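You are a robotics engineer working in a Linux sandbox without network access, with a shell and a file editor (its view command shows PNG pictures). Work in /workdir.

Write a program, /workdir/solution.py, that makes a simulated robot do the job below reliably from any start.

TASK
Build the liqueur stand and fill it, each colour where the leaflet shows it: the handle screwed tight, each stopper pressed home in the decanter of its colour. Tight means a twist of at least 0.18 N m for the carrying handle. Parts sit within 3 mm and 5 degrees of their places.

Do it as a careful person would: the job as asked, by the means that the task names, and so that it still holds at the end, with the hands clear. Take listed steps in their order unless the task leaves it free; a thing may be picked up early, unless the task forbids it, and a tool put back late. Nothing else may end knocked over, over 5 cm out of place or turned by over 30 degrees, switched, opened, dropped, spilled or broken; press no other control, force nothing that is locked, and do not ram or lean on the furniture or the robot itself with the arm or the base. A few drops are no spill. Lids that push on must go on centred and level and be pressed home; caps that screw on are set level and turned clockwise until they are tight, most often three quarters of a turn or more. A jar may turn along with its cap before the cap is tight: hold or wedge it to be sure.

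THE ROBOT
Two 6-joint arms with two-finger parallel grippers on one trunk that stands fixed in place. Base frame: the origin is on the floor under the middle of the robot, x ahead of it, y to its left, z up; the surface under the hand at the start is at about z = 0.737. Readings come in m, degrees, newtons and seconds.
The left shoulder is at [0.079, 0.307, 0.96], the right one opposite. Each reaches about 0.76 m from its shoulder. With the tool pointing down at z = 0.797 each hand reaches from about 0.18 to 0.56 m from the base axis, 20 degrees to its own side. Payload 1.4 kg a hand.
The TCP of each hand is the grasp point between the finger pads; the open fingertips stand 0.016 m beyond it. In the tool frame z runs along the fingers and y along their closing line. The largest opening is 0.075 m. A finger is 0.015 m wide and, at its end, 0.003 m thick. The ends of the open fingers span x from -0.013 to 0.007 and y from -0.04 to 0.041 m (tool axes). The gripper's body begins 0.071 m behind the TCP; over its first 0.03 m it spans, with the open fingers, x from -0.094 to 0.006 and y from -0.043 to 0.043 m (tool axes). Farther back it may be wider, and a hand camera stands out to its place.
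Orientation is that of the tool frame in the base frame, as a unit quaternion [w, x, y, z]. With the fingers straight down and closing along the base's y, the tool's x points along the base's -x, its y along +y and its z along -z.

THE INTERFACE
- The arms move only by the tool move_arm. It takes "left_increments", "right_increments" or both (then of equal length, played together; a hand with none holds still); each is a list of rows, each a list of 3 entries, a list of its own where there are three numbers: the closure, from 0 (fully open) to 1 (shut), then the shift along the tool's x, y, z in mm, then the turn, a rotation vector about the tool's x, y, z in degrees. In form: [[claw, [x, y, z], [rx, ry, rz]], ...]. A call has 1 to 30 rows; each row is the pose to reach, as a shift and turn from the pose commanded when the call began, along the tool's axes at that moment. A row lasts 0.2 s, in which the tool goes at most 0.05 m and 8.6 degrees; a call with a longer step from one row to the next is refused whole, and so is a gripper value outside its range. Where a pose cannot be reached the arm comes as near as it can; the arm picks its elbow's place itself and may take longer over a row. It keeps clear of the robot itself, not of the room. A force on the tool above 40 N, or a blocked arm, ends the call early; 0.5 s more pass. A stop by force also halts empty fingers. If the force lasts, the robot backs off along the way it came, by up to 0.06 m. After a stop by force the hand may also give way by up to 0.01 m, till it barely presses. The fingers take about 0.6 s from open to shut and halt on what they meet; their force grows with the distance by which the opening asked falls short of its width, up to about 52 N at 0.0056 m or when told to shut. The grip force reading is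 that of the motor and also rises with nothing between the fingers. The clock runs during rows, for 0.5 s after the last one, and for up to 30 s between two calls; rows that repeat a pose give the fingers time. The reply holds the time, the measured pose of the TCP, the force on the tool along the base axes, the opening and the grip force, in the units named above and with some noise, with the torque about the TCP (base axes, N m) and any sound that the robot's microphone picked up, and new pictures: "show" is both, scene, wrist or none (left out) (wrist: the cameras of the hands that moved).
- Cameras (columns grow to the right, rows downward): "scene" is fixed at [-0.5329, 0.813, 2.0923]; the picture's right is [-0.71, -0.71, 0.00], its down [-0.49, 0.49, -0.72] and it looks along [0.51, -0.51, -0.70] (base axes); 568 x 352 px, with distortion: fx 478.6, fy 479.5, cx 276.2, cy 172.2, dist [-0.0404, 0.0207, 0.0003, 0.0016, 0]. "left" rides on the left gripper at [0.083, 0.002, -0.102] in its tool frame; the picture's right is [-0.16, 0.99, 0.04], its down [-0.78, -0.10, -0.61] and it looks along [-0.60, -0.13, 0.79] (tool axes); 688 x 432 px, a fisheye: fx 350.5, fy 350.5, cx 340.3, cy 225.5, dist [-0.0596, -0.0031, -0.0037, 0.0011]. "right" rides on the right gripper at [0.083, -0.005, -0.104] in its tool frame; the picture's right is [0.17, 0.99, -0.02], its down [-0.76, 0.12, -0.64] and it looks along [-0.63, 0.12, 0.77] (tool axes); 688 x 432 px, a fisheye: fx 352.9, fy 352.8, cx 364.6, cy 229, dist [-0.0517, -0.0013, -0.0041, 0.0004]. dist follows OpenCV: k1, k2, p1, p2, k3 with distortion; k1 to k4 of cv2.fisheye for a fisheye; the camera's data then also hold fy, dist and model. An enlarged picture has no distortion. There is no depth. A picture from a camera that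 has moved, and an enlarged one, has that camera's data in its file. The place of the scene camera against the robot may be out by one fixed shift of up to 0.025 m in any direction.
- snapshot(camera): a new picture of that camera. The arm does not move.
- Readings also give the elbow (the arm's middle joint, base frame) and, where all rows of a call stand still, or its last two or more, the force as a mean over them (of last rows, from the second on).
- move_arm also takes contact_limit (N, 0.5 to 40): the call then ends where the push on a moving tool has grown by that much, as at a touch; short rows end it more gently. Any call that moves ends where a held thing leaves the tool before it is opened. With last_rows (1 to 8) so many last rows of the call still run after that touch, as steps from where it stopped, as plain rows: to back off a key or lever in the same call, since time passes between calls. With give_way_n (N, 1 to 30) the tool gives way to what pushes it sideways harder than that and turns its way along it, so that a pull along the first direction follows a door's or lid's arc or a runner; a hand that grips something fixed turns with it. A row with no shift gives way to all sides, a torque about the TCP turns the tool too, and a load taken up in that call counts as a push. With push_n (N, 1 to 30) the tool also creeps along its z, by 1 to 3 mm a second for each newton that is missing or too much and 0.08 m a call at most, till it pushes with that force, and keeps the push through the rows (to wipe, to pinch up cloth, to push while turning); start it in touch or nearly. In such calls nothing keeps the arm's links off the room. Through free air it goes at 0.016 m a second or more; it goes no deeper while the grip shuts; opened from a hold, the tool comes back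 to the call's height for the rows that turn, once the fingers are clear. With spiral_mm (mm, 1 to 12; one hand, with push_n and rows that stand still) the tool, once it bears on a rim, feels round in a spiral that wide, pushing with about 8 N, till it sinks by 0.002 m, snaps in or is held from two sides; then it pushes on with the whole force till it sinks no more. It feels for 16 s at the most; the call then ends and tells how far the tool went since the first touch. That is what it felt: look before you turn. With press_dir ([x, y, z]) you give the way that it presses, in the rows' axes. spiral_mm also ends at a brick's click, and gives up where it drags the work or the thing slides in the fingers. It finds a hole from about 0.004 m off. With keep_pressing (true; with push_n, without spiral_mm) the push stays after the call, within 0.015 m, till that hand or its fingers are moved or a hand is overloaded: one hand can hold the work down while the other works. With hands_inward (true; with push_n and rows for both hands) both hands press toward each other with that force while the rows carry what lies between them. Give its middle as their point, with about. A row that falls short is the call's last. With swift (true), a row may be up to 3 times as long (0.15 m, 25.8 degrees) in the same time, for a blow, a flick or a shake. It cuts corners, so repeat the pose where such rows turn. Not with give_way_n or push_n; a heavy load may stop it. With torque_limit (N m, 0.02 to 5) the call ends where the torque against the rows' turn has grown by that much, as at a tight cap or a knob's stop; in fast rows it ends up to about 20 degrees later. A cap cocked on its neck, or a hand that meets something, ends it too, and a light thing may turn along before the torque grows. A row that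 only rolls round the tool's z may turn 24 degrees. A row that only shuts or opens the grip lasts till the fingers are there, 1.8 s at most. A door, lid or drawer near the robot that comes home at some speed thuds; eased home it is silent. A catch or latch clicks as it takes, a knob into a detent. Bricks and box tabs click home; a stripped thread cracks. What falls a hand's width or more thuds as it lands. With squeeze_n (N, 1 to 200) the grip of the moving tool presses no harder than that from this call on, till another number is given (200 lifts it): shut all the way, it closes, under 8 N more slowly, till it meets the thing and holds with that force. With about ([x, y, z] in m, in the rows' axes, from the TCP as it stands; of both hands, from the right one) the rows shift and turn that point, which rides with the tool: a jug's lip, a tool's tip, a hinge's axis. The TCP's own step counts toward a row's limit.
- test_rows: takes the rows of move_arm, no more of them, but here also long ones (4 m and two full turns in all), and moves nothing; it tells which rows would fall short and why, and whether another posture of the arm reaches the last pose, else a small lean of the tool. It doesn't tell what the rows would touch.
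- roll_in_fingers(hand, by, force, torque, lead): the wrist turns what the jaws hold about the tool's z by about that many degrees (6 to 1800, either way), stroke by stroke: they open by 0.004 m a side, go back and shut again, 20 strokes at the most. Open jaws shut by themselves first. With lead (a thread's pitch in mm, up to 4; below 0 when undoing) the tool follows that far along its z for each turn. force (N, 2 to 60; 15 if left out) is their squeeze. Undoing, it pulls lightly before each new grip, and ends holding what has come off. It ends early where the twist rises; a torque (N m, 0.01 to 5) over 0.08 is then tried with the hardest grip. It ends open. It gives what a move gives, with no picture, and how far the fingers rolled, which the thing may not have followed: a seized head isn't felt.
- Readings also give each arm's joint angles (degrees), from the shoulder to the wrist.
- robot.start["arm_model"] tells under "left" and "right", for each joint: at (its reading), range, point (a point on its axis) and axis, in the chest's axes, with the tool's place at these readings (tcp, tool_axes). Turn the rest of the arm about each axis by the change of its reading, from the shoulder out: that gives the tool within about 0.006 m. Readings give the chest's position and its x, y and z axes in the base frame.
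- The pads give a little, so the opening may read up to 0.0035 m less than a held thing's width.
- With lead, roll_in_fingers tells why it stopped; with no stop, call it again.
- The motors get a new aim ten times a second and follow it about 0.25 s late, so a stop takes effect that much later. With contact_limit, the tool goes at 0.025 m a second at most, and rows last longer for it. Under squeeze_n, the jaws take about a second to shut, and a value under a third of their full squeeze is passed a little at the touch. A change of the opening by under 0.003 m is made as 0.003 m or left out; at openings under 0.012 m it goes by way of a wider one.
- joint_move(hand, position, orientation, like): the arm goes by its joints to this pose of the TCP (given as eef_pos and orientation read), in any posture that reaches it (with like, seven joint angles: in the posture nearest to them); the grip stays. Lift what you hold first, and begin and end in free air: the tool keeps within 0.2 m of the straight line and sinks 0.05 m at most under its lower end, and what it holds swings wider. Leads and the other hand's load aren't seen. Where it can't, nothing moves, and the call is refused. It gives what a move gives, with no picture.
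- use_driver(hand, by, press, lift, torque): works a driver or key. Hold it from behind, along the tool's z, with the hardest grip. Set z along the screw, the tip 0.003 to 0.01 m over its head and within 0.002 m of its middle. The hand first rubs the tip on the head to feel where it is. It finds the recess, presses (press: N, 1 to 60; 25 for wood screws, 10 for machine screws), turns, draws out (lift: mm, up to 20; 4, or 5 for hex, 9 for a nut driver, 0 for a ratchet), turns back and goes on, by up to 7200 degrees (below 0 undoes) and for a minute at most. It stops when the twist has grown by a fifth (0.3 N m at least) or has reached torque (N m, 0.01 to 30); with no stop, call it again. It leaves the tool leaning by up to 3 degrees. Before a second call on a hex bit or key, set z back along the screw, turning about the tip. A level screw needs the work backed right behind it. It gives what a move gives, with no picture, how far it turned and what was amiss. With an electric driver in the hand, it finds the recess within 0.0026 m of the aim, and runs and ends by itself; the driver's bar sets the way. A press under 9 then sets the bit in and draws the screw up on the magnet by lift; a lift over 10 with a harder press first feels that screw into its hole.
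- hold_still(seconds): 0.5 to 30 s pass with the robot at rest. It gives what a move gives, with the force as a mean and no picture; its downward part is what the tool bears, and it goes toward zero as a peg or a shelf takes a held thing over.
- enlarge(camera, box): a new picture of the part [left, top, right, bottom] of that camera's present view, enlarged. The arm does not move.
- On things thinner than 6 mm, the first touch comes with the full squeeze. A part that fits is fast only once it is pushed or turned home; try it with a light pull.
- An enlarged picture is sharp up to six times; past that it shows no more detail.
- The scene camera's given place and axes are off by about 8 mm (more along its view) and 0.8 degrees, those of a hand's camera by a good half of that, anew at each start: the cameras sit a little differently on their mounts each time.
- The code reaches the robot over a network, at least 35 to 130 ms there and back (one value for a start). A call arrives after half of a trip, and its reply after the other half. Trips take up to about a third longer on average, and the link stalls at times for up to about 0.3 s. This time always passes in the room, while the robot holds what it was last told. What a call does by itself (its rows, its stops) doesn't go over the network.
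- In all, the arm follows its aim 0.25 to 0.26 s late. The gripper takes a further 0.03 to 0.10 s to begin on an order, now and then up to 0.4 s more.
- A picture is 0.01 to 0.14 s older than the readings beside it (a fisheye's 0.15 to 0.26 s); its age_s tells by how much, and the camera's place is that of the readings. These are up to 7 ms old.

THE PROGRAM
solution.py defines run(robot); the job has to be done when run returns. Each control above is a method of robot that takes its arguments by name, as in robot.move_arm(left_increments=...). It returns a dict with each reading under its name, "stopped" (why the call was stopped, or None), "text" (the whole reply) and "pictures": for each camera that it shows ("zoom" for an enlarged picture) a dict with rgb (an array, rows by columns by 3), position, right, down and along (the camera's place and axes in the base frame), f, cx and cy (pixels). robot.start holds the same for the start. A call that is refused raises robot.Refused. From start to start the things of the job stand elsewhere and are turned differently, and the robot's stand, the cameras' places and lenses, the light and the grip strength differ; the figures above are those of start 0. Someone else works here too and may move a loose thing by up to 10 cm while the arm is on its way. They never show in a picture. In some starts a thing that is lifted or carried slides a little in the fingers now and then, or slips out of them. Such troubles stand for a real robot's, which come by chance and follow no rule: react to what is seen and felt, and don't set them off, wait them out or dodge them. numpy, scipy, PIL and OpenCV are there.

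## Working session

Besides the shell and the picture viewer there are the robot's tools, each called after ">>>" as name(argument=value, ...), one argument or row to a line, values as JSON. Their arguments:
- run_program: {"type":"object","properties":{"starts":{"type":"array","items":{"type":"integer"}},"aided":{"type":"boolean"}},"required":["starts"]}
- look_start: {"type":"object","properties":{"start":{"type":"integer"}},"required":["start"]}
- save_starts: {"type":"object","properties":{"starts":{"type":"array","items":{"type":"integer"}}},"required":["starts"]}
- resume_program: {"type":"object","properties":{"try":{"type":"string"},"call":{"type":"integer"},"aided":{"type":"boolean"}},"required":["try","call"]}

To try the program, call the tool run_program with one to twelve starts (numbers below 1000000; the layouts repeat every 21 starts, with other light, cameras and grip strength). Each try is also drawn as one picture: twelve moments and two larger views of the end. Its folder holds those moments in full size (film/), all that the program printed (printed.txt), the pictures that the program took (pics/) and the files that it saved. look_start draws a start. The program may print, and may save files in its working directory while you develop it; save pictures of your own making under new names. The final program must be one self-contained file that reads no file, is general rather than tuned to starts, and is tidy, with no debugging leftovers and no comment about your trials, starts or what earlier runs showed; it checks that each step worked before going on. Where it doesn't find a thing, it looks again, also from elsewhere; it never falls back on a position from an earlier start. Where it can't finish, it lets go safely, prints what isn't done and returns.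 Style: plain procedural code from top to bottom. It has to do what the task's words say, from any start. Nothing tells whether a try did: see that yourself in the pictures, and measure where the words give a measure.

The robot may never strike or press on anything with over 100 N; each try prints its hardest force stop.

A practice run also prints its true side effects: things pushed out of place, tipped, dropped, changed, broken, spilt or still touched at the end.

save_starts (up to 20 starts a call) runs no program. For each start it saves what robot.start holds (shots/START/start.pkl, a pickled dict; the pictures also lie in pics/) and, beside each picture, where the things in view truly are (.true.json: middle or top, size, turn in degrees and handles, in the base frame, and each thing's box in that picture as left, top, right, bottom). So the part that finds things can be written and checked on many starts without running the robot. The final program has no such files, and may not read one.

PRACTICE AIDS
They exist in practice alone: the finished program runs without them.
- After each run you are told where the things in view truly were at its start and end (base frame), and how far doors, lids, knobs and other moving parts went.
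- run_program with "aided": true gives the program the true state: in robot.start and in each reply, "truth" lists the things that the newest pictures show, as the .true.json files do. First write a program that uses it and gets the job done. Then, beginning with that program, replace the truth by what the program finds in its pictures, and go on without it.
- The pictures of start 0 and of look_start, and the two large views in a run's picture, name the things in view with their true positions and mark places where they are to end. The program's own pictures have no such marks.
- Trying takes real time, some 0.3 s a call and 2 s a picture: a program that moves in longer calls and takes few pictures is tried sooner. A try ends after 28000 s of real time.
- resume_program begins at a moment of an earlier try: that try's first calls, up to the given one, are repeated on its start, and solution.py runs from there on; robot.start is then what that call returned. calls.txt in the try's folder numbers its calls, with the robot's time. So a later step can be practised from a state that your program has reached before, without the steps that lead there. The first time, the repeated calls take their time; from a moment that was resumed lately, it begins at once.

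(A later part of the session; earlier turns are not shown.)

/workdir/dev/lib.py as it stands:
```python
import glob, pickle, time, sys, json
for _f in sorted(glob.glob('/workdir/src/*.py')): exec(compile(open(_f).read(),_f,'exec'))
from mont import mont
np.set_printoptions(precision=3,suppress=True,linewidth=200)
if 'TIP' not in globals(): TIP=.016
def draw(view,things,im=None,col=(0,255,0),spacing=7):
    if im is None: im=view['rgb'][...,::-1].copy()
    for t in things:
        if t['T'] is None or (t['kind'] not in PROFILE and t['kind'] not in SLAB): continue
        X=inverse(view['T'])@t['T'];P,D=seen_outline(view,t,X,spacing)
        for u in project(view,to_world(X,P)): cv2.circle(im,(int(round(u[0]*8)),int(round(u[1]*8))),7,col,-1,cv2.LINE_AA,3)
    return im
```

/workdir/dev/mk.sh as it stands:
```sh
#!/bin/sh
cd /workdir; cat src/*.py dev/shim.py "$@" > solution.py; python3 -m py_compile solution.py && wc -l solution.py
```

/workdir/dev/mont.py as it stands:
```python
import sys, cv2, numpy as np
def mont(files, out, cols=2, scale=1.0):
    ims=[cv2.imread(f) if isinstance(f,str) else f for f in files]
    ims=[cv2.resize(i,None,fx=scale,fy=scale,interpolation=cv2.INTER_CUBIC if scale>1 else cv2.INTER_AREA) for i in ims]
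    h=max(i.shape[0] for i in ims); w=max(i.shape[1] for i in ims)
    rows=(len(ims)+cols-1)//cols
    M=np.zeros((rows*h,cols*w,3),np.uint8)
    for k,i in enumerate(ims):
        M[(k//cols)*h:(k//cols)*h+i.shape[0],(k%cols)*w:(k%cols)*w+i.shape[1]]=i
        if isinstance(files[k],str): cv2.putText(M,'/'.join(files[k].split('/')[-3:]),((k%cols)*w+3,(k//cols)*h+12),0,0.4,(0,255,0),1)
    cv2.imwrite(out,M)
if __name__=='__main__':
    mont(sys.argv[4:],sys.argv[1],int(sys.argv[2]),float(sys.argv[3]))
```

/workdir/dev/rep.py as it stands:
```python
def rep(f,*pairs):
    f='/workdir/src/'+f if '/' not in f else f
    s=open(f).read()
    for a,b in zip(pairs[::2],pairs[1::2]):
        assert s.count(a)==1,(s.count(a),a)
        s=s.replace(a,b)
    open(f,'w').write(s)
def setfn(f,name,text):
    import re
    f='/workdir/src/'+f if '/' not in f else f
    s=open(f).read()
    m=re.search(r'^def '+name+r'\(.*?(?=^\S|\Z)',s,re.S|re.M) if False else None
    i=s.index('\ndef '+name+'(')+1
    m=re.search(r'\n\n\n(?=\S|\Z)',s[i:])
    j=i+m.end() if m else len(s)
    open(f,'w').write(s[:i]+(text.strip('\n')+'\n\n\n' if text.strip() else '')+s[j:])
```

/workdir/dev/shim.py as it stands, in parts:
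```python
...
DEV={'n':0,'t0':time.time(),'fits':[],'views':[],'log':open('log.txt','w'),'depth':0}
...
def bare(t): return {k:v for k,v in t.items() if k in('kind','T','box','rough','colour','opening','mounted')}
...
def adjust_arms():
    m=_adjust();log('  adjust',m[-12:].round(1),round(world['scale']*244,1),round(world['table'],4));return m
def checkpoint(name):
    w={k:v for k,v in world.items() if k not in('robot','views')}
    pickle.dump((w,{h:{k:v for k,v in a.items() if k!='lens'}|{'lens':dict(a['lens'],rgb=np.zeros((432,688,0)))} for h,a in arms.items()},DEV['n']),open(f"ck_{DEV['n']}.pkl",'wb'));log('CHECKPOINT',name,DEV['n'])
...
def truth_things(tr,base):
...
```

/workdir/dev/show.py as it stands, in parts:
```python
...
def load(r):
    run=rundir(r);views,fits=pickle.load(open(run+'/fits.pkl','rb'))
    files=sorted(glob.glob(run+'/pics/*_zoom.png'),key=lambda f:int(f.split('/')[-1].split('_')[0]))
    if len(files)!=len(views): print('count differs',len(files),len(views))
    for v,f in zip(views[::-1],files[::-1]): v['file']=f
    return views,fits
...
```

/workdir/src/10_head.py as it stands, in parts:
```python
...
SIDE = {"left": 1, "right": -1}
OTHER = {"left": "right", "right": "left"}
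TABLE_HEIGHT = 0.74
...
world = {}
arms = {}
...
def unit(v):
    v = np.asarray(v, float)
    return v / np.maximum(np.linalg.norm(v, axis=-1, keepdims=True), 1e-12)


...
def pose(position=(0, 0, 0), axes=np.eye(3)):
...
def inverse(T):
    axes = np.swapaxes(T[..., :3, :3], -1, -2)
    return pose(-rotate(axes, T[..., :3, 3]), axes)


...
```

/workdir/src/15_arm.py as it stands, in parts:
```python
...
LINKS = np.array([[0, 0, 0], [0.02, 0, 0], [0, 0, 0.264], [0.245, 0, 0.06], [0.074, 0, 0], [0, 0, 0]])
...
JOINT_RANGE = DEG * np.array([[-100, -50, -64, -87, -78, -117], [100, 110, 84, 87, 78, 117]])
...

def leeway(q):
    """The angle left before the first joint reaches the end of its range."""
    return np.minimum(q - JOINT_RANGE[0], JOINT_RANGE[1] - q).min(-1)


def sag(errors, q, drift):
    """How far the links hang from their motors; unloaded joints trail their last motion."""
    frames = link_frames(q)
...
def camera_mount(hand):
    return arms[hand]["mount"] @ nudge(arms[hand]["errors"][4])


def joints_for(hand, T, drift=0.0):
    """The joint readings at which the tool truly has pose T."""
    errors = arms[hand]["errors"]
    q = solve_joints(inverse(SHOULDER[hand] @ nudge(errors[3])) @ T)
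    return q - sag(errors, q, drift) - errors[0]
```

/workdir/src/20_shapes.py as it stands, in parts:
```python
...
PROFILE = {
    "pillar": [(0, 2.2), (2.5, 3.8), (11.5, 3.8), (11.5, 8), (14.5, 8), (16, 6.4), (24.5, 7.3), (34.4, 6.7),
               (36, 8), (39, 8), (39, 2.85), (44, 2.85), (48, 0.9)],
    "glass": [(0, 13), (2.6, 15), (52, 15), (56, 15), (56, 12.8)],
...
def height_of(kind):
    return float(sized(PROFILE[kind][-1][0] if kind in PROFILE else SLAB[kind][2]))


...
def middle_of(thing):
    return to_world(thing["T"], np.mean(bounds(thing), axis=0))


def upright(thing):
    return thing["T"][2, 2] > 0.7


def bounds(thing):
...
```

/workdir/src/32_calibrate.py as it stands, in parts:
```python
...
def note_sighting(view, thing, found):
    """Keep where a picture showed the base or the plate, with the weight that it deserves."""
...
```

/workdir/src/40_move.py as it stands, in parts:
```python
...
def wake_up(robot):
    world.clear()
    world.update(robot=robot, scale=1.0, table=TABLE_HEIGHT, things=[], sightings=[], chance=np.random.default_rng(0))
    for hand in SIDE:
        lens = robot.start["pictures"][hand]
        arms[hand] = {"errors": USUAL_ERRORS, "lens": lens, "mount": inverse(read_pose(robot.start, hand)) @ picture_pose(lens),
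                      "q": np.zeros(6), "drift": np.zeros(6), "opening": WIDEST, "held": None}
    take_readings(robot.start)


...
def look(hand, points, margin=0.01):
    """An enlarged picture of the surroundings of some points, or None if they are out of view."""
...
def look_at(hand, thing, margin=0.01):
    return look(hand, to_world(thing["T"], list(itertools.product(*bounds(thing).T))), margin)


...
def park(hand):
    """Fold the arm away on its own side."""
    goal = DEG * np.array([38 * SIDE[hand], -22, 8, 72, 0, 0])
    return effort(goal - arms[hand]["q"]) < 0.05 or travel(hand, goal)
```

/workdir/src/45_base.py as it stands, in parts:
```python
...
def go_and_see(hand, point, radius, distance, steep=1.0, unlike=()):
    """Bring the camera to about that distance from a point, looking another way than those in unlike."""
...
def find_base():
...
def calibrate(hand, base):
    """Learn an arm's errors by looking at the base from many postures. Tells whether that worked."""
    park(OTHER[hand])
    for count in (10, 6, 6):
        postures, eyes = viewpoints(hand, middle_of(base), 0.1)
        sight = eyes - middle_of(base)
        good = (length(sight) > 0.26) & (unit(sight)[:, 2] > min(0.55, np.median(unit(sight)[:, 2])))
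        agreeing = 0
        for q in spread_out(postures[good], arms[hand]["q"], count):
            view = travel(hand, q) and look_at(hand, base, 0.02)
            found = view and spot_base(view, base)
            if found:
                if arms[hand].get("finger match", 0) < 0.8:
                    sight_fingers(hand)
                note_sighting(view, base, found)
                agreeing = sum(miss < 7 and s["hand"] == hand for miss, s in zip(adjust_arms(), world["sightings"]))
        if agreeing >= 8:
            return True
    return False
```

View /workdir/v/a.png

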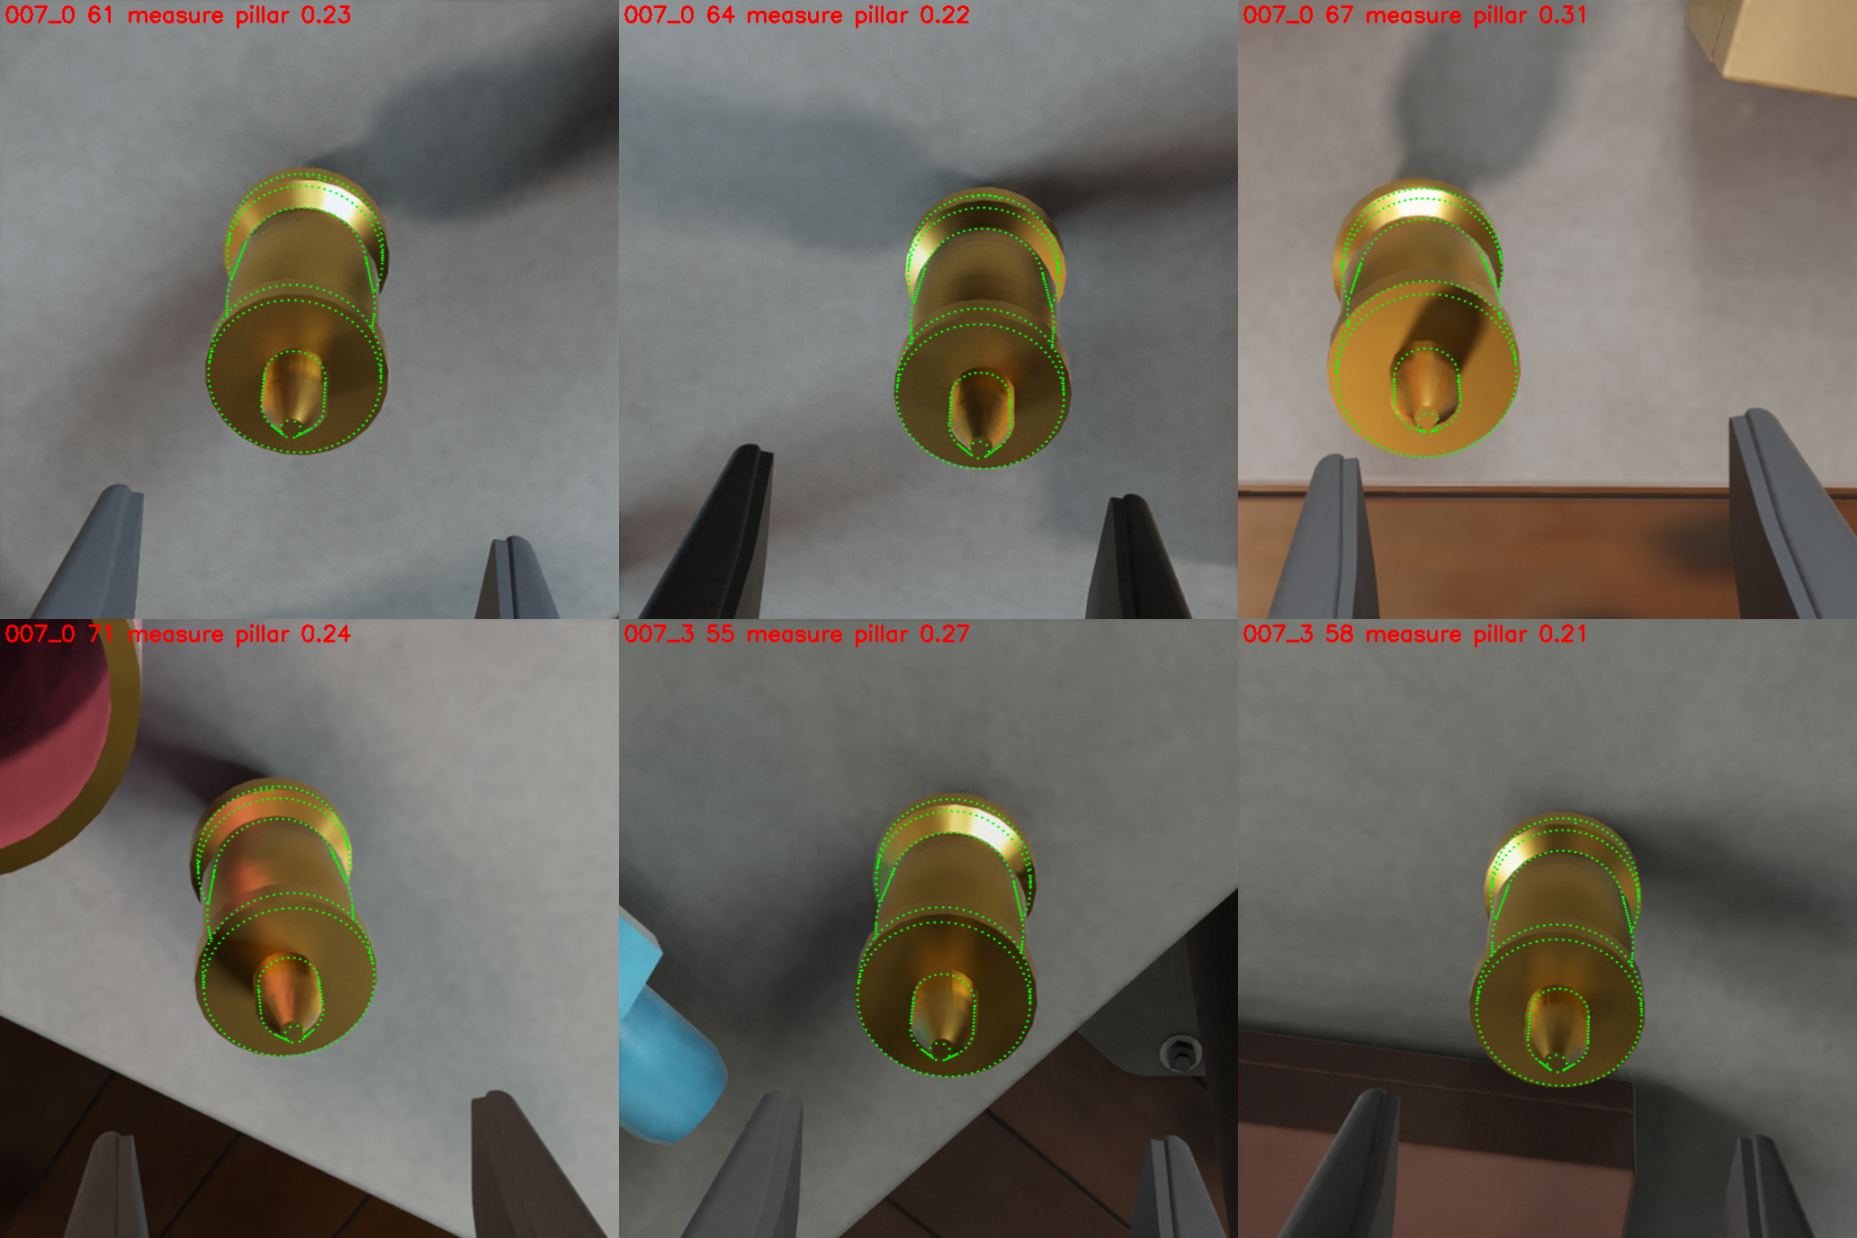

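```bash
cd /workdir/dev; cat > b7.py <<'E'
from lib import *
for run in sys.argv[1:]:
    f=sorted(glob.glob(run+'/ck_*.pkl'),key=lambda f:int(f.split('_')[-1][:-4]))[0];w,a,n=pickle.load(open(f,'rb'));world.update(w);arms.update(a)
    m=adjust_arms();views,_=pickle.load(open(run+'/fits.pkl','rb'));calls=open(run+'/calls.txt').read().split('\n')
    for k,(x,s) in enumerate(zip(m,world['sightings'])):
        if x>5.5:
            h=s['hand'];n=[v['n'] for v in views if np.allclose(v['q'],s['q'])][0]
            C=s['thing']['T']@pose(np.mean(bounds(s['thing']),0))@inverse(pose(s['X'][:3,3]*world['scale']/s['scale'],s['X'][:3,:3]))
            print(run[-8:],n,h,round(x,1),np.degrees(s['q']).round(0),'dq',np.degrees(joints_for(h,C@inverse(camera_mount(h)),s['drift'])-s['q']).round(2),'move',np.degrees(s['q']-world['sightings'][k-1]['q']).round(0),[c.split()[1] for c in calls[n-4:n]])
E
python3 b7.py ../runs/007_*
```

```text
7_start0 58 left 18.6 [ -88.  -43.   -9.   83.   33. -114.] dq [ 67.27   0.02   1.04  -2.31 -60.74  31.99] move [  -2.  -50.   11.    8.    2. -224.] ['105.0', '111.9', '113.1', '113.2']
_start13 8 left 15.5 [-19. -44.  -8.  74. -25. -94.] dq [-68.23   1.12  -1.01   3.09  62.26 -30.48] move [  -8.  -16.  -38.   35.    4. -177.] ['8.7', '8.8', '14.2', '14.3']
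_start13 13 left 6.7 [ -83.  -44.   13.   78.   29. -103.] dq [-0.89 -0.46  0.36 -0.03  0.43 -0.48] move [-45.  -1. -41.  41.  38.   4.] ['16.9', '18.4', '20.5', '20.6']
7_start3 18 left 24.0 [ -87.  -44.   13.   79.   31. -104.] dq [ 9.12 -1.28  1.45 -3.64 -7.34  6.46] move [  -9.   -1.  -25.   19.  -13. -135.] ['30.3', '30.4', '35.1', '35.2']
7_start8 47 left 15.7 [-102.  -42.  -10.   86.   42. -121.] dq [ 67.81  -2.56   3.67  -9.92 -61.21  32.5 ] move [ -12.  -19.  -35.    6.   -7. -217.] ['92.2', '99.0', '100.4', '100.5']
```

```bash
cd /workdir/dev; python3 - <<'E'
from rep import *
setfn('15_arm.py','leeway','''
def leeway(q):
    """The angle left before a joint reaches the end of its range, or the wrist gets too near the shoulder's axis."""
    pitches = np.cumsum(q[..., 1:4], axis=-1)
    out = (LINKS[2:5, 0] * np.cos(pitches) + LINKS[2:5, 2] * np.sin(pitches)).sum(-1)
    return np.minimum(np.minimum(q - JOINT_RANGE[0], JOINT_RANGE[1] - q).min(-1), (out - 0.09) * 3)
''')
rep('20_shapes.py','''[(0, 2.2), (2.5, 3.8), (11.5, 3.8), (11.5, 8), (14.5, 8), (16, 6.4), (24.5, 7.3), (34.4, 6.7),
               (36, 8), (39, 8), (39, 2.85), (44, 2.85), (48, 0.9)]''','''[(0, 2.2), (2.5, 3.8), (10, 3.8), (10, 8.2), (13, 8.2), (15, 6.5), (24, 7.4), (33, 6.7),
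               (35, 8.2), (38, 8.2), (38, 2.9), (43, 2.9), (48, 0.9)]''')
rep('45_base.py','''                note_sighting(view, base, found)
''','''                note_sighting(view, base, found)
                world["views"].append(dict(view, cache={}))
''')
rep('40_move.py','sightings=[], chance','sightings=[], views=[],\n                 chance')
E
cat > x2.py <<'E'
def main(robot):
    wake_up(robot);DEV['fitlog']=0
    world['things']=[{'kind':'unknown','T':pose(),'rough':True,'box':[(.2,-.9,0),(1,.9,TABLE_HEIGHT+.13)]},{'kind':'unknown','T':pose(),'rough':True,'box':[(.7,-.9,0),(1,.9,TABLE_HEIGHT+.3)]}]
    base,hand=find_base()
    for h in (hand,OTHER[hand]):
        calibrate(h,base)
        for x,y in((.36,.15),(.64,.15),(.64,.5),(.36,.5)):
            p=np.array([x,y*SIDE[h],world['table']])
            if go_and_see(h,p,.2,.45): survey_pic(h,p)
        p=np.array([base['T'][0,3]+.27,base['T'][1,3],world['table']+.08])
        if go_and_see(h,p,.2,.55): leaflet_pic(h,p)
    print([round(float(x),1) for x in np.sort(adjust_arms())[-4:]],len(world['sightings']))
    base['mounted']=True
    wall=dict(world['things'][1],box=[(base['T'][0,3]+.15,-.9,0),(1,.9,TABLE_HEIGHT+.3)])
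    world['things']=[base,wall]+truth_things(robot.start['truth'],base)
    checkpoint('calibrated')
    for kind in('pillar','stopper','glass','decanter','handle','plate'):
        L=[t for t in world['things'] if t['kind']==kind]
        if not L: continue
        th=min(L,key=lambda t:abs(t['T'][0,3]-.48)+upright(t));h='left' if th['T'][1,3]>0 else 'right';park(OTHER[h]);un=[];P=middle_of(th)
        for steep in(-1,0,1.5):
            if go_and_see(h,P,height_of(kind)/2 if kind!='plate' else .1,.2 if kind!='plate' else .3,steep,un):
                v=geo_pic(h,th);un.append(unit(v['T'][:3,3]-P));DEV['views'][-1]['target']=bare(th)
def survey_pic(h,p): return look(h,p,.3)
def leaflet_pic(h,p): return look(h,p,.35)
def geo_pic(h,th): return look_at(h,th,.008)
E
./mk.sh dev/x2.py
```

```text
1318 solution.py
```

>>> run_program(
  starts=[1,4,11,14,16,17,19,7],
  aided=true,
)

```text
start 1: the program ran to its end; ended at 221 s after 120 calls; force stops 0; side effects: none; picture: runs/008_start1/film.png
truly, at the start (base frame, m): liqueur stand base middle [0.58, 0.045, 0.775], turned -156.0 degrees; brass pillar middle [0.291, 0.52, 0.765], turned -98.0 degrees; brass pillar middle [0.435, 0.209, 0.765], turned 135.0 degrees; brass pillar middle [0.361, 0.528, 0.765], turned -132.0 degrees; brass pillar middle [0.297, 0.376, 0.765], turned 109.0 degrees; gallery plate middle [0.501, 0.4, 0.766], turned 98.0 degrees; opaline glass middle [0.74, -0.205, 0.769], turned 62.0 degrees; opaline glass middle [0.358, -0.072, 0.769], turned -96.0 degrees; opaline glass middle [0.616, -0.157, 0.769], turned 21.0 degrees; opaline glass middle [0.347, 0.002, 0.769], turned 127.0 degrees; opaline glass middle [0.486, -0.115, 0.769], turned 144.0 degrees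; opaline glass middle [0.668, -0.181, 0.769], turned -76.0 degrees; opaline decanter middle [0.424, -0.324, 0.801], turned 152.0 degrees; opaline decanter middle [0.525, -0.416, 0.801], turned 17.0 degrees; carrying handle middle [0.466, -0.204, 0.757], turned -156.0 degrees; stopper middle [0.388, 0.16, 0.753], turned -70.0 degrees
truly, at the end (base frame, m): liqueur stand base middle [0.58, 0.045, 0.775], turned -156.0 degrees; brass pillar middle [0.291, 0.52, 0.765], turned -98.0 degrees; brass pillar middle [0.435, 0.209, 0.765], turned 135.0 degrees; brass pillar middle [0.361, 0.528, 0.765], turned -132.0 degrees; brass pillar middle [0.297, 0.376, 0.765], turned 109.0 degrees; gallery plate middle [0.501, 0.4, 0.766], turned 98.0 degrees; opaline glass middle [0.74, -0.205, 0.769], turned 62.0 degrees; opaline glass middle [0.358, -0.072, 0.769], turned -96.0 degrees; opaline glass middle [0.616, -0.157, 0.769], turned 21.0 degrees; opaline glass middle [0.347, 0.002, 0.769], turned 127.0 degrees; opaline glass middle [0.486, -0.115, 0.769], turned 144.0 degrees; opaline glass middle [0.668, -0.181, 0.769], turned -76.0 degrees; opaline decanter middle [0.424, -0.324, 0.801], turned 152.0 degrees; opaline decanter middle [0.525, -0.416, 0.801], turned 17.0 degrees; carrying handle middle [0.466, -0.204, 0.757], turned -156.0 degrees; stopper middle [0.388, 0.16, 0.753], turned -70.0 degrees
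[2.4, 2.6, 4.2, 4.2] 19

start 4: the program ran to its end; ended at 224 s after 119 calls; force stops 0; side effects: none; picture: runs/008_start4/film.png
truly, at the start (base frame, m): liqueur stand base middle [0.586, -0.057, 0.778], turned -93.0 degrees; brass pillar middle [0.422, 0.436, 0.768], turned 173.0 degrees; brass pillar middle [0.484, 0.103, 0.768], turned -158.0 degrees; brass pillar middle [0.547, 0.374, 0.768], turned -168.0 degrees; brass pillar middle [0.381, 0.166, 0.768], turned 18.0 degrees; gallery plate middle [0.711, 0.292, 0.771], turned 95.0 degrees; opaline glass middle [0.433, -0.193, 0.772], turned -20.0 degrees; opaline glass middle [0.727, 0.018, 0.772], turned 70.0 degrees; opaline glass middle [0.486, -0.383, 0.772], turned 128.0 degrees; opaline glass middle [0.495, -0.229, 0.772], turned -36.0 degrees; opaline glass middle [0.427, 0.022, 0.772], turned 130.0 degrees; opaline glass middle [0.703, -0.501, 0.772], turned -6.0 degrees; opaline decanter middle [0.602, -0.357, 0.802], turned -75.0 degrees; opaline decanter middle [0.524, -0.29, 0.802], turned -99.0 degrees; carrying handle middle [0.752, -0.265, 0.76], turned 90.0 degrees; stopper middle [0.431, 0.07, 0.757], turned -63.0 degrees
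truly, at the end (base frame, m): liqueur stand base middle [0.586, -0.057, 0.778], turned -93.0 degrees; brass pillar middle [0.422, 0.436, 0.768], turned 173.0 degrees; brass pillar middle [0.484, 0.103, 0.768], turned -158.0 degrees; brass pillar middle [0.547, 0.374, 0.768], turned -168.0 degrees; brass pillar middle [0.381, 0.166, 0.768], turned 18.0 degrees; gallery plate middle [0.711, 0.292, 0.771], turned 95.0 degrees; opaline glass middle [0.433, -0.193, 0.772], turned -20.0 degrees; opaline glass middle [0.727, 0.018, 0.772], turned 70.0 degrees; opaline glass middle [0.486, -0.383, 0.772], turned 128.0 degrees; opaline glass middle [0.495, -0.229, 0.772], turned -36.0 degrees; opaline glass middle [0.427, 0.022, 0.772], turned 130.0 degrees; opaline glass middle [0.703, -0.501, 0.772], turned -6.0 degrees; opaline decanter middle [0.602, -0.357, 0.802], turned -75.0 degrees; opaline decanter middle [0.524, -0.29, 0.802], turned -99.0 degrees; carrying handle middle [0.752, -0.265, 0.76], turned 90.0 degrees; stopper middle [0.431, 0.07, 0.757], turned -63.0 degrees
[2.5, 2.5, 3.2, 4.6] 20

start 11: the program ran to its end; ended at 246 s after 125 calls; force stops 0; side effects: none; picture: runs/008_start11/film.png
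truly, at the start (base frame, m): liqueur stand base middle [0.476, 0.33, 0.77], turned 37.0 degrees; brass pillar middle [0.276, 0.537, 0.761], turned 169.0 degrees; brass pillar middle [0.389, 0.588, 0.761], turned 20.0 degrees; brass pillar middle [0.275, 0.603, 0.761], turned -124.0 degrees; brass pillar middle [0.289, 0.488, 0.761], turned 119.0 degrees; gallery plate middle [0.517, 0.701, 0.761], turned 75.0 degrees; opaline glass middle [0.686, -0.041, 0.765], turned 147.0 degrees; opaline glass middle [0.654, 0.013, 0.765], turned -68.0 degrees; opaline glass middle [0.648, 0.113, 0.765], turned 101.0 degrees; opaline glass middle [0.343, -0.065, 0.765], turned -47.0 degrees; opaline glass middle [0.451, -0.081, 0.765], turned -39.0 degrees; opaline glass middle [0.374, 0.163, 0.765], turned -80.0 degrees; opaline decanter middle [0.365, 0.059, 0.796], turned 97.0 degrees; opaline decanter middle [0.59, 0.095, 0.796], turned 165.0 degrees; carrying handle middle [0.405, 0.0, 0.753], turned 2.0 degrees; stopper middle [0.374, 0.689, 0.749], turned -87.0 degrees
truly, at the end (base frame, m): liqueur stand base middle [0.476, 0.33, 0.77], turned 37.0 degrees; brass pillar middle [0.276, 0.537, 0.761], turned 169.0 degrees; brass pillar middle [0.389, 0.588, 0.761], turned 20.0 degrees; brass pillar middle [0.275, 0.603, 0.761], turned -124.0 degrees; brass pillar middle [0.289, 0.488, 0.761], turned 119.0 degrees; gallery plate middle [0.517, 0.701, 0.761], turned 75.0 degrees; opaline glass middle [0.686, -0.041, 0.765], turned 147.0 degrees; opaline glass middle [0.654, 0.013, 0.765], turned -68.0 degrees; opaline glass middle [0.648, 0.113, 0.765], turned 101.0 degrees; opaline glass middle [0.343, -0.065, 0.765], turned -47.0 degrees; opaline glass middle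 [0.451, -0.081, 0.765], turned -39.0 degrees; opaline glass middle [0.374, 0.163, 0.765], turned -80.0 degrees; opaline decanter middle [0.365, 0.059, 0.796], turned 97.0 degrees; opaline decanter middle [0.59, 0.095, 0.796], turned 165.0 degrees; carrying handle middle [0.405, 0.0, 0.753], turned 2.0 degrees; stopper middle [0.374, 0.689, 0.749], turned -87.0 degrees
[2.7, 3.0, 3.4, 3.8] 20

start 14: the program ran to its end; ended at 216 s after 118 calls; force stops 0; side effects: none; picture: runs/008_start14/film.png
truly, at the start (base frame, m): liqueur stand base middle [0.552, -0.147, 0.784], turned -2.0 degrees; brass pillar middle [0.501, 0.041, 0.774], turned -11.0 degrees; brass pillar middle [0.389, 0.052, 0.774], turned 20.0 degrees; brass pillar middle [0.384, 0.004, 0.774], turned -144.0 degrees; brass pillar middle [0.527, 0.177, 0.757], turned 85.0 degrees; gallery plate middle [0.644, 0.116, 0.775], turned -99.0 degrees; opaline glass middle [0.432, -0.275, 0.778], turned -11.0 degrees; opaline glass middle [0.632, -0.47, 0.778], turned -132.0 degrees; opaline glass middle [0.482, -0.361, 0.778], turned 2.0 degrees; opaline glass middle [0.471, -0.415, 0.778], turned -58.0 degrees; opaline glass middle [0.561, -0.379, 0.778], turned -67.0 degrees; opaline glass middle [0.418, -0.383, 0.778], turned 1.0 degrees; opaline decanter middle [0.406, -0.498, 0.811], turned 119.0 degrees; opaline decanter middle [0.49, -0.617, 0.811], turned -103.0 degrees; carrying handle middle [0.642, -0.566, 0.766], turned -12.0 degrees; stopper middle [0.407, 0.199, 0.762], turned -42.0 degrees
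truly, at the end (base frame, m): liqueur stand base middle [0.552, -0.147, 0.784], turned -2.0 degrees; brass pillar middle [0.501, 0.041, 0.774], turned -11.0 degrees; brass pillar middle [0.389, 0.052, 0.774], turned 20.0 degrees; brass pillar middle [0.384, 0.004, 0.774], turned -144.0 degrees; brass pillar middle [0.527, 0.177, 0.757], turned 85.0 degrees; gallery plate middle [0.644, 0.116, 0.775], turned -99.0 degrees; opaline glass middle [0.432, -0.275, 0.778], turned -11.0 degrees; opaline glass middle [0.632, -0.47, 0.778], turned -132.0 degrees; opaline glass middle [0.482, -0.361, 0.778], turned 2.0 degrees; opaline glass middle [0.471, -0.415, 0.778], turned -58.0 degrees; opaline glass middle [0.561, -0.379, 0.778], turned -67.0 degrees; opaline glass middle [0.418, -0.383, 0.778], turned 1.0 degrees; opaline decanter middle [0.406, -0.498, 0.811], turned 119.0 degrees; opaline decanter middle [0.49, -0.617, 0.811], turned -103.0 degrees; carrying handle middle [0.642, -0.566, 0.766], turned -12.0 degrees; stopper middle [0.407, 0.199, 0.762], turned -42.0 degrees
[4.8, 4.8, 8.3, 2859.1] 20

start 16: the program ran to its end; ended at 217 s after 118 calls; force stops 0; side effects: none; picture: runs/008_start16/film.png
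truly, at the start (base frame, m): liqueur stand base middle [0.546, -0.074, 0.773], turned 93.0 degrees; brass pillar middle [0.455, 0.251, 0.763], turned 171.0 degrees; brass pillar middle [0.41, 0.012, 0.763], turned 158.0 degrees; brass pillar middle [0.452, 0.197, 0.763], turned 125.0 degrees; brass pillar middle [0.367, 0.046, 0.763], turned 150.0 degrees; gallery plate middle [0.588, 0.25, 0.761], turned -92.0 degrees; opaline glass middle [0.743, -0.289, 0.767], turned 106.0 degrees; opaline glass middle [0.707, -0.127, 0.767], turned -74.0 degrees; opaline glass middle [0.483, -0.516, 0.767], turned -73.0 degrees; opaline glass middle [0.417, -0.273, 0.767], turned -77.0 degrees; opaline glass middle [0.65, -0.253, 0.767], turned 77.0 degrees; opaline glass middle [0.479, -0.256, 0.767], turned -51.0 degrees; opaline decanter middle [0.505, -0.407, 0.799], turned -53.0 degrees; opaline decanter middle [0.402, -0.083, 0.799], turned 176.0 degrees; carrying handle middle [0.652, -0.426, 0.755], turned -128.0 degrees; stopper middle [0.419, -0.216, 0.751], turned -87.0 degrees
truly, at the end (base frame, m): liqueur stand base middle [0.546, -0.074, 0.773], turned 93.0 degrees; brass pillar middle [0.455, 0.251, 0.763], turned 171.0 degrees; brass pillar middle [0.41, 0.012, 0.763], turned 158.0 degrees; brass pillar middle [0.452, 0.197, 0.763], turned 125.0 degrees; brass pillar middle [0.367, 0.046, 0.763], turned 150.0 degrees; gallery plate middle [0.588, 0.25, 0.761], turned -92.0 degrees; opaline glass middle [0.743, -0.289, 0.767], turned 106.0 degrees; opaline glass middle [0.707, -0.127, 0.767], turned -74.0 degrees; opaline glass middle [0.483, -0.516, 0.767], turned -73.0 degrees; opaline glass middle [0.417, -0.273, 0.767], turned -77.0 degrees; opaline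 glass middle [0.65, -0.253, 0.767], turned 77.0 degrees; opaline glass middle [0.479, -0.256, 0.767], turned -51.0 degrees; opaline decanter middle [0.505, -0.407, 0.799], turned -53.0 degrees; opaline decanter middle [0.402, -0.083, 0.799], turned 176.0 degrees; carrying handle middle [0.652, -0.426, 0.755], turned -128.0 degrees; stopper middle [0.419, -0.216, 0.751], turned -87.0 degrees
[3.7, 3.8, 4.6, 8.1] 20

start 17: the program ran to its end; ended at 241 s after 121 calls; force stops 0; side effects: none; picture: runs/008_start17/film.png
truly, at the start (base frame, m): liqueur stand base middle [0.639, 0.03, 0.764], turned -97.0 degrees; brass pillar middle [0.453, 0.327, 0.756], turned 146.0 degrees; brass pillar middle [0.462, 0.134, 0.756], turned 107.0 degrees; brass pillar middle [0.531, 0.141, 0.756], turned -17.0 degrees; brass pillar middle [0.485, 0.01, 0.756], turned 177.0 degrees; gallery plate middle [0.693, 0.285, 0.756], turned -107.0 degrees; opaline glass middle [0.447, 0.087, 0.759], turned 73.0 degrees; opaline glass middle [0.458, -0.088, 0.759], turned -107.0 degrees; opaline glass middle [0.403, -0.183, 0.759], turned -59.0 degrees; opaline glass middle [0.481, -0.037, 0.759], turned -77.0 degrees; opaline glass middle [0.666, -0.247, 0.759], turned 53.0 degrees; opaline glass middle [0.565, -0.156, 0.759], turned 82.0 degrees; opaline decanter middle [0.747, -0.408, 0.788], turned -9.0 degrees; opaline decanter middle [0.672, -0.16, 0.788], turned 133.0 degrees; carrying handle middle [0.535, -0.365, 0.748], turned -35.0 degrees; stopper middle [0.469, 0.39, 0.744], turned -119.0 degrees
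truly, at the end (base frame, m): liqueur stand base middle [0.639, 0.03, 0.764], turned -97.0 degrees; brass pillar middle [0.453, 0.327, 0.756], turned 146.0 degrees; brass pillar middle [0.462, 0.134, 0.756], turned 107.0 degrees; brass pillar middle [0.531, 0.141, 0.756], turned -17.0 degrees; brass pillar middle [0.485, 0.01, 0.756], turned 177.0 degrees; gallery plate middle [0.693, 0.285, 0.756], turned -107.0 degrees; opaline glass middle [0.447, 0.087, 0.759], turned 73.0 degrees; opaline glass middle [0.458, -0.088, 0.759], turned -107.0 degrees; opaline glass middle [0.403, -0.183, 0.759], turned -59.0 degrees; opaline glass middle [0.481, -0.037, 0.759], turned -77.0 degrees; opaline glass middle [0.666, -0.247, 0.759], turned 53.0 degrees; opaline glass middle [0.565, -0.156, 0.759], turned 82.0 degrees; opaline decanter middle [0.747, -0.408, 0.788], turned -9.0 degrees; opaline decanter middle [0.672, -0.16, 0.788], turned 133.0 degrees; carrying handle middle [0.535, -0.365, 0.748], turned -35.0 degrees; stopper middle [0.469, 0.39, 0.744], turned -119.0 degrees
[3.2, 3.4, 4.1, 6.4] 20

start 19: the program ran to its end; ended at 210 s after 117 calls; force stops 0; side effects: none; picture: runs/008_start19/film.png
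truly, at the start (base frame, m): liqueur stand base middle [0.553, -0.093, 0.778], turned -8.0 degrees; brass pillar middle [0.351, -0.016, 0.768], turned -63.0 degrees; brass pillar middle [0.411, 0.056, 0.752], turned -95.0 degrees; brass pillar middle [0.403, 0.336, 0.768], turned 172.0 degrees; brass pillar middle [0.405, 0.201, 0.768], turned 0.0 degrees; gallery plate middle [0.558, 0.16, 0.768], turned -66.0 degrees; opaline glass middle [0.728, -0.414, 0.773], turned 80.0 degrees; opaline glass middle [0.643, -0.432, 0.773], turned -72.0 degrees; opaline glass middle [0.538, -0.254, 0.773], turned -57.0 degrees; opaline glass middle [0.499, -0.408, 0.773], turned 21.0 degrees; opaline glass middle [0.389, -0.186, 0.773], turned -160.0 degrees; opaline glass middle [0.542, -0.517, 0.773], turned -88.0 degrees; opaline decanter middle [0.681, -0.282, 0.805], turned -100.0 degrees; opaline decanter middle [0.409, -0.315, 0.805], turned -34.0 degrees; carrying handle middle [0.566, -0.321, 0.76], turned 30.0 degrees; stopper middle [0.294, 0.19, 0.757], turned 12.0 degrees
truly, at the end (base frame, m): liqueur stand base middle [0.553, -0.093, 0.778], turned -8.0 degrees; brass pillar middle [0.351, -0.016, 0.768], turned -63.0 degrees; brass pillar middle [0.411, 0.056, 0.752], turned -95.0 degrees; brass pillar middle [0.403, 0.336, 0.768], turned 172.0 degrees; brass pillar middle [0.405, 0.201, 0.768], turned 0.0 degrees; gallery plate middle [0.558, 0.16, 0.768], turned -66.0 degrees; opaline glass middle [0.728, -0.414, 0.773], turned 80.0 degrees; opaline glass middle [0.643, -0.432, 0.773], turned -72.0 degrees; opaline glass middle [0.538, -0.254, 0.773], turned -57.0 degrees; opaline glass middle [0.499, -0.408, 0.773], turned 21.0 degrees; opaline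 glass middle [0.389, -0.186, 0.773], turned -160.0 degrees; opaline glass middle [0.542, -0.517, 0.773], turned -88.0 degrees; opaline decanter middle [0.681, -0.282, 0.805], turned -100.0 degrees; opaline decanter middle [0.409, -0.315, 0.805], turned -34.0 degrees; carrying handle middle [0.566, -0.321, 0.76], turned 30.0 degrees; stopper middle [0.294, 0.19, 0.757], turned 12.0 degrees
[3.7, 4.7, 5.1, 8.0] 20

start 7: the program ran to its end; ended at 218 s after 120 calls; force stops 0; side effects: none; picture: runs/008_start7/film.png
truly, at the start (base frame, m): liqueur stand base middle [0.549, -0.156, 0.78], turned 145.0 degrees; brass pillar middle [0.316, 0.013, 0.77], turned -160.0 degrees; brass pillar middle [0.296, 0.088, 0.77], turned -50.0 degrees; brass pillar middle [0.431, 0.331, 0.77], turned -9.0 degrees; brass pillar middle [0.419, 0.16, 0.77], turned -37.0 degrees; gallery plate middle [0.568, 0.16, 0.768], turned 101.0 degrees; opaline glass middle [0.363, -0.388, 0.774], turned -58.0 degrees; opaline glass middle [0.486, -0.373, 0.774], turned -79.0 degrees; opaline glass middle [0.586, -0.471, 0.774], turned 157.0 degrees; opaline glass middle [0.729, -0.424, 0.774], turned -84.0 degrees; opaline glass middle [0.67, -0.421, 0.774], turned 102.0 degrees; opaline glass middle [0.378, -0.262, 0.774], turned 118.0 degrees; opaline decanter middle [0.543, -0.357, 0.806], turned 128.0 degrees; opaline decanter middle [0.404, -0.582, 0.806], turned -106.0 degrees; carrying handle middle [0.547, -0.564, 0.762], turned 117.0 degrees; stopper middle [0.296, 0.268, 0.758], turned 97.0 degrees
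truly, at the end (base frame, m): liqueur stand base middle [0.549, -0.156, 0.78], turned 145.0 degrees; brass pillar middle [0.316, 0.013, 0.77], turned -160.0 degrees; brass pillar middle [0.296, 0.088, 0.77], turned -50.0 degrees; brass pillar middle [0.431, 0.331, 0.77], turned -9.0 degrees; brass pillar middle [0.419, 0.16, 0.77], turned -37.0 degrees; gallery plate middle [0.568, 0.16, 0.768], turned 101.0 degrees; opaline glass middle [0.363, -0.388, 0.774], turned -58.0 degrees; opaline glass middle [0.486, -0.373, 0.774], turned -79.0 degrees; opaline glass middle [0.586, -0.471, 0.774], turned 157.0 degrees; opaline glass middle [0.729, -0.424, 0.774], turned -84.0 degrees; opaline glass middle [0.67, -0.421, 0.774], turned 102.0 degrees; opaline glass middle [0.378, -0.262, 0.774], turned 118.0 degrees; opaline decanter middle [0.543, -0.357, 0.806], turned 128.0 degrees; opaline decanter middle [0.404, -0.582, 0.806], turned -106.0 degrees; carrying handle middle [0.547, -0.564, 0.762], turned 117.0 degrees; stopper middle [0.296, 0.268, 0.758], turned 97.0 degrees
[4.0, 4.3, 4.8, 6.2] 20
```

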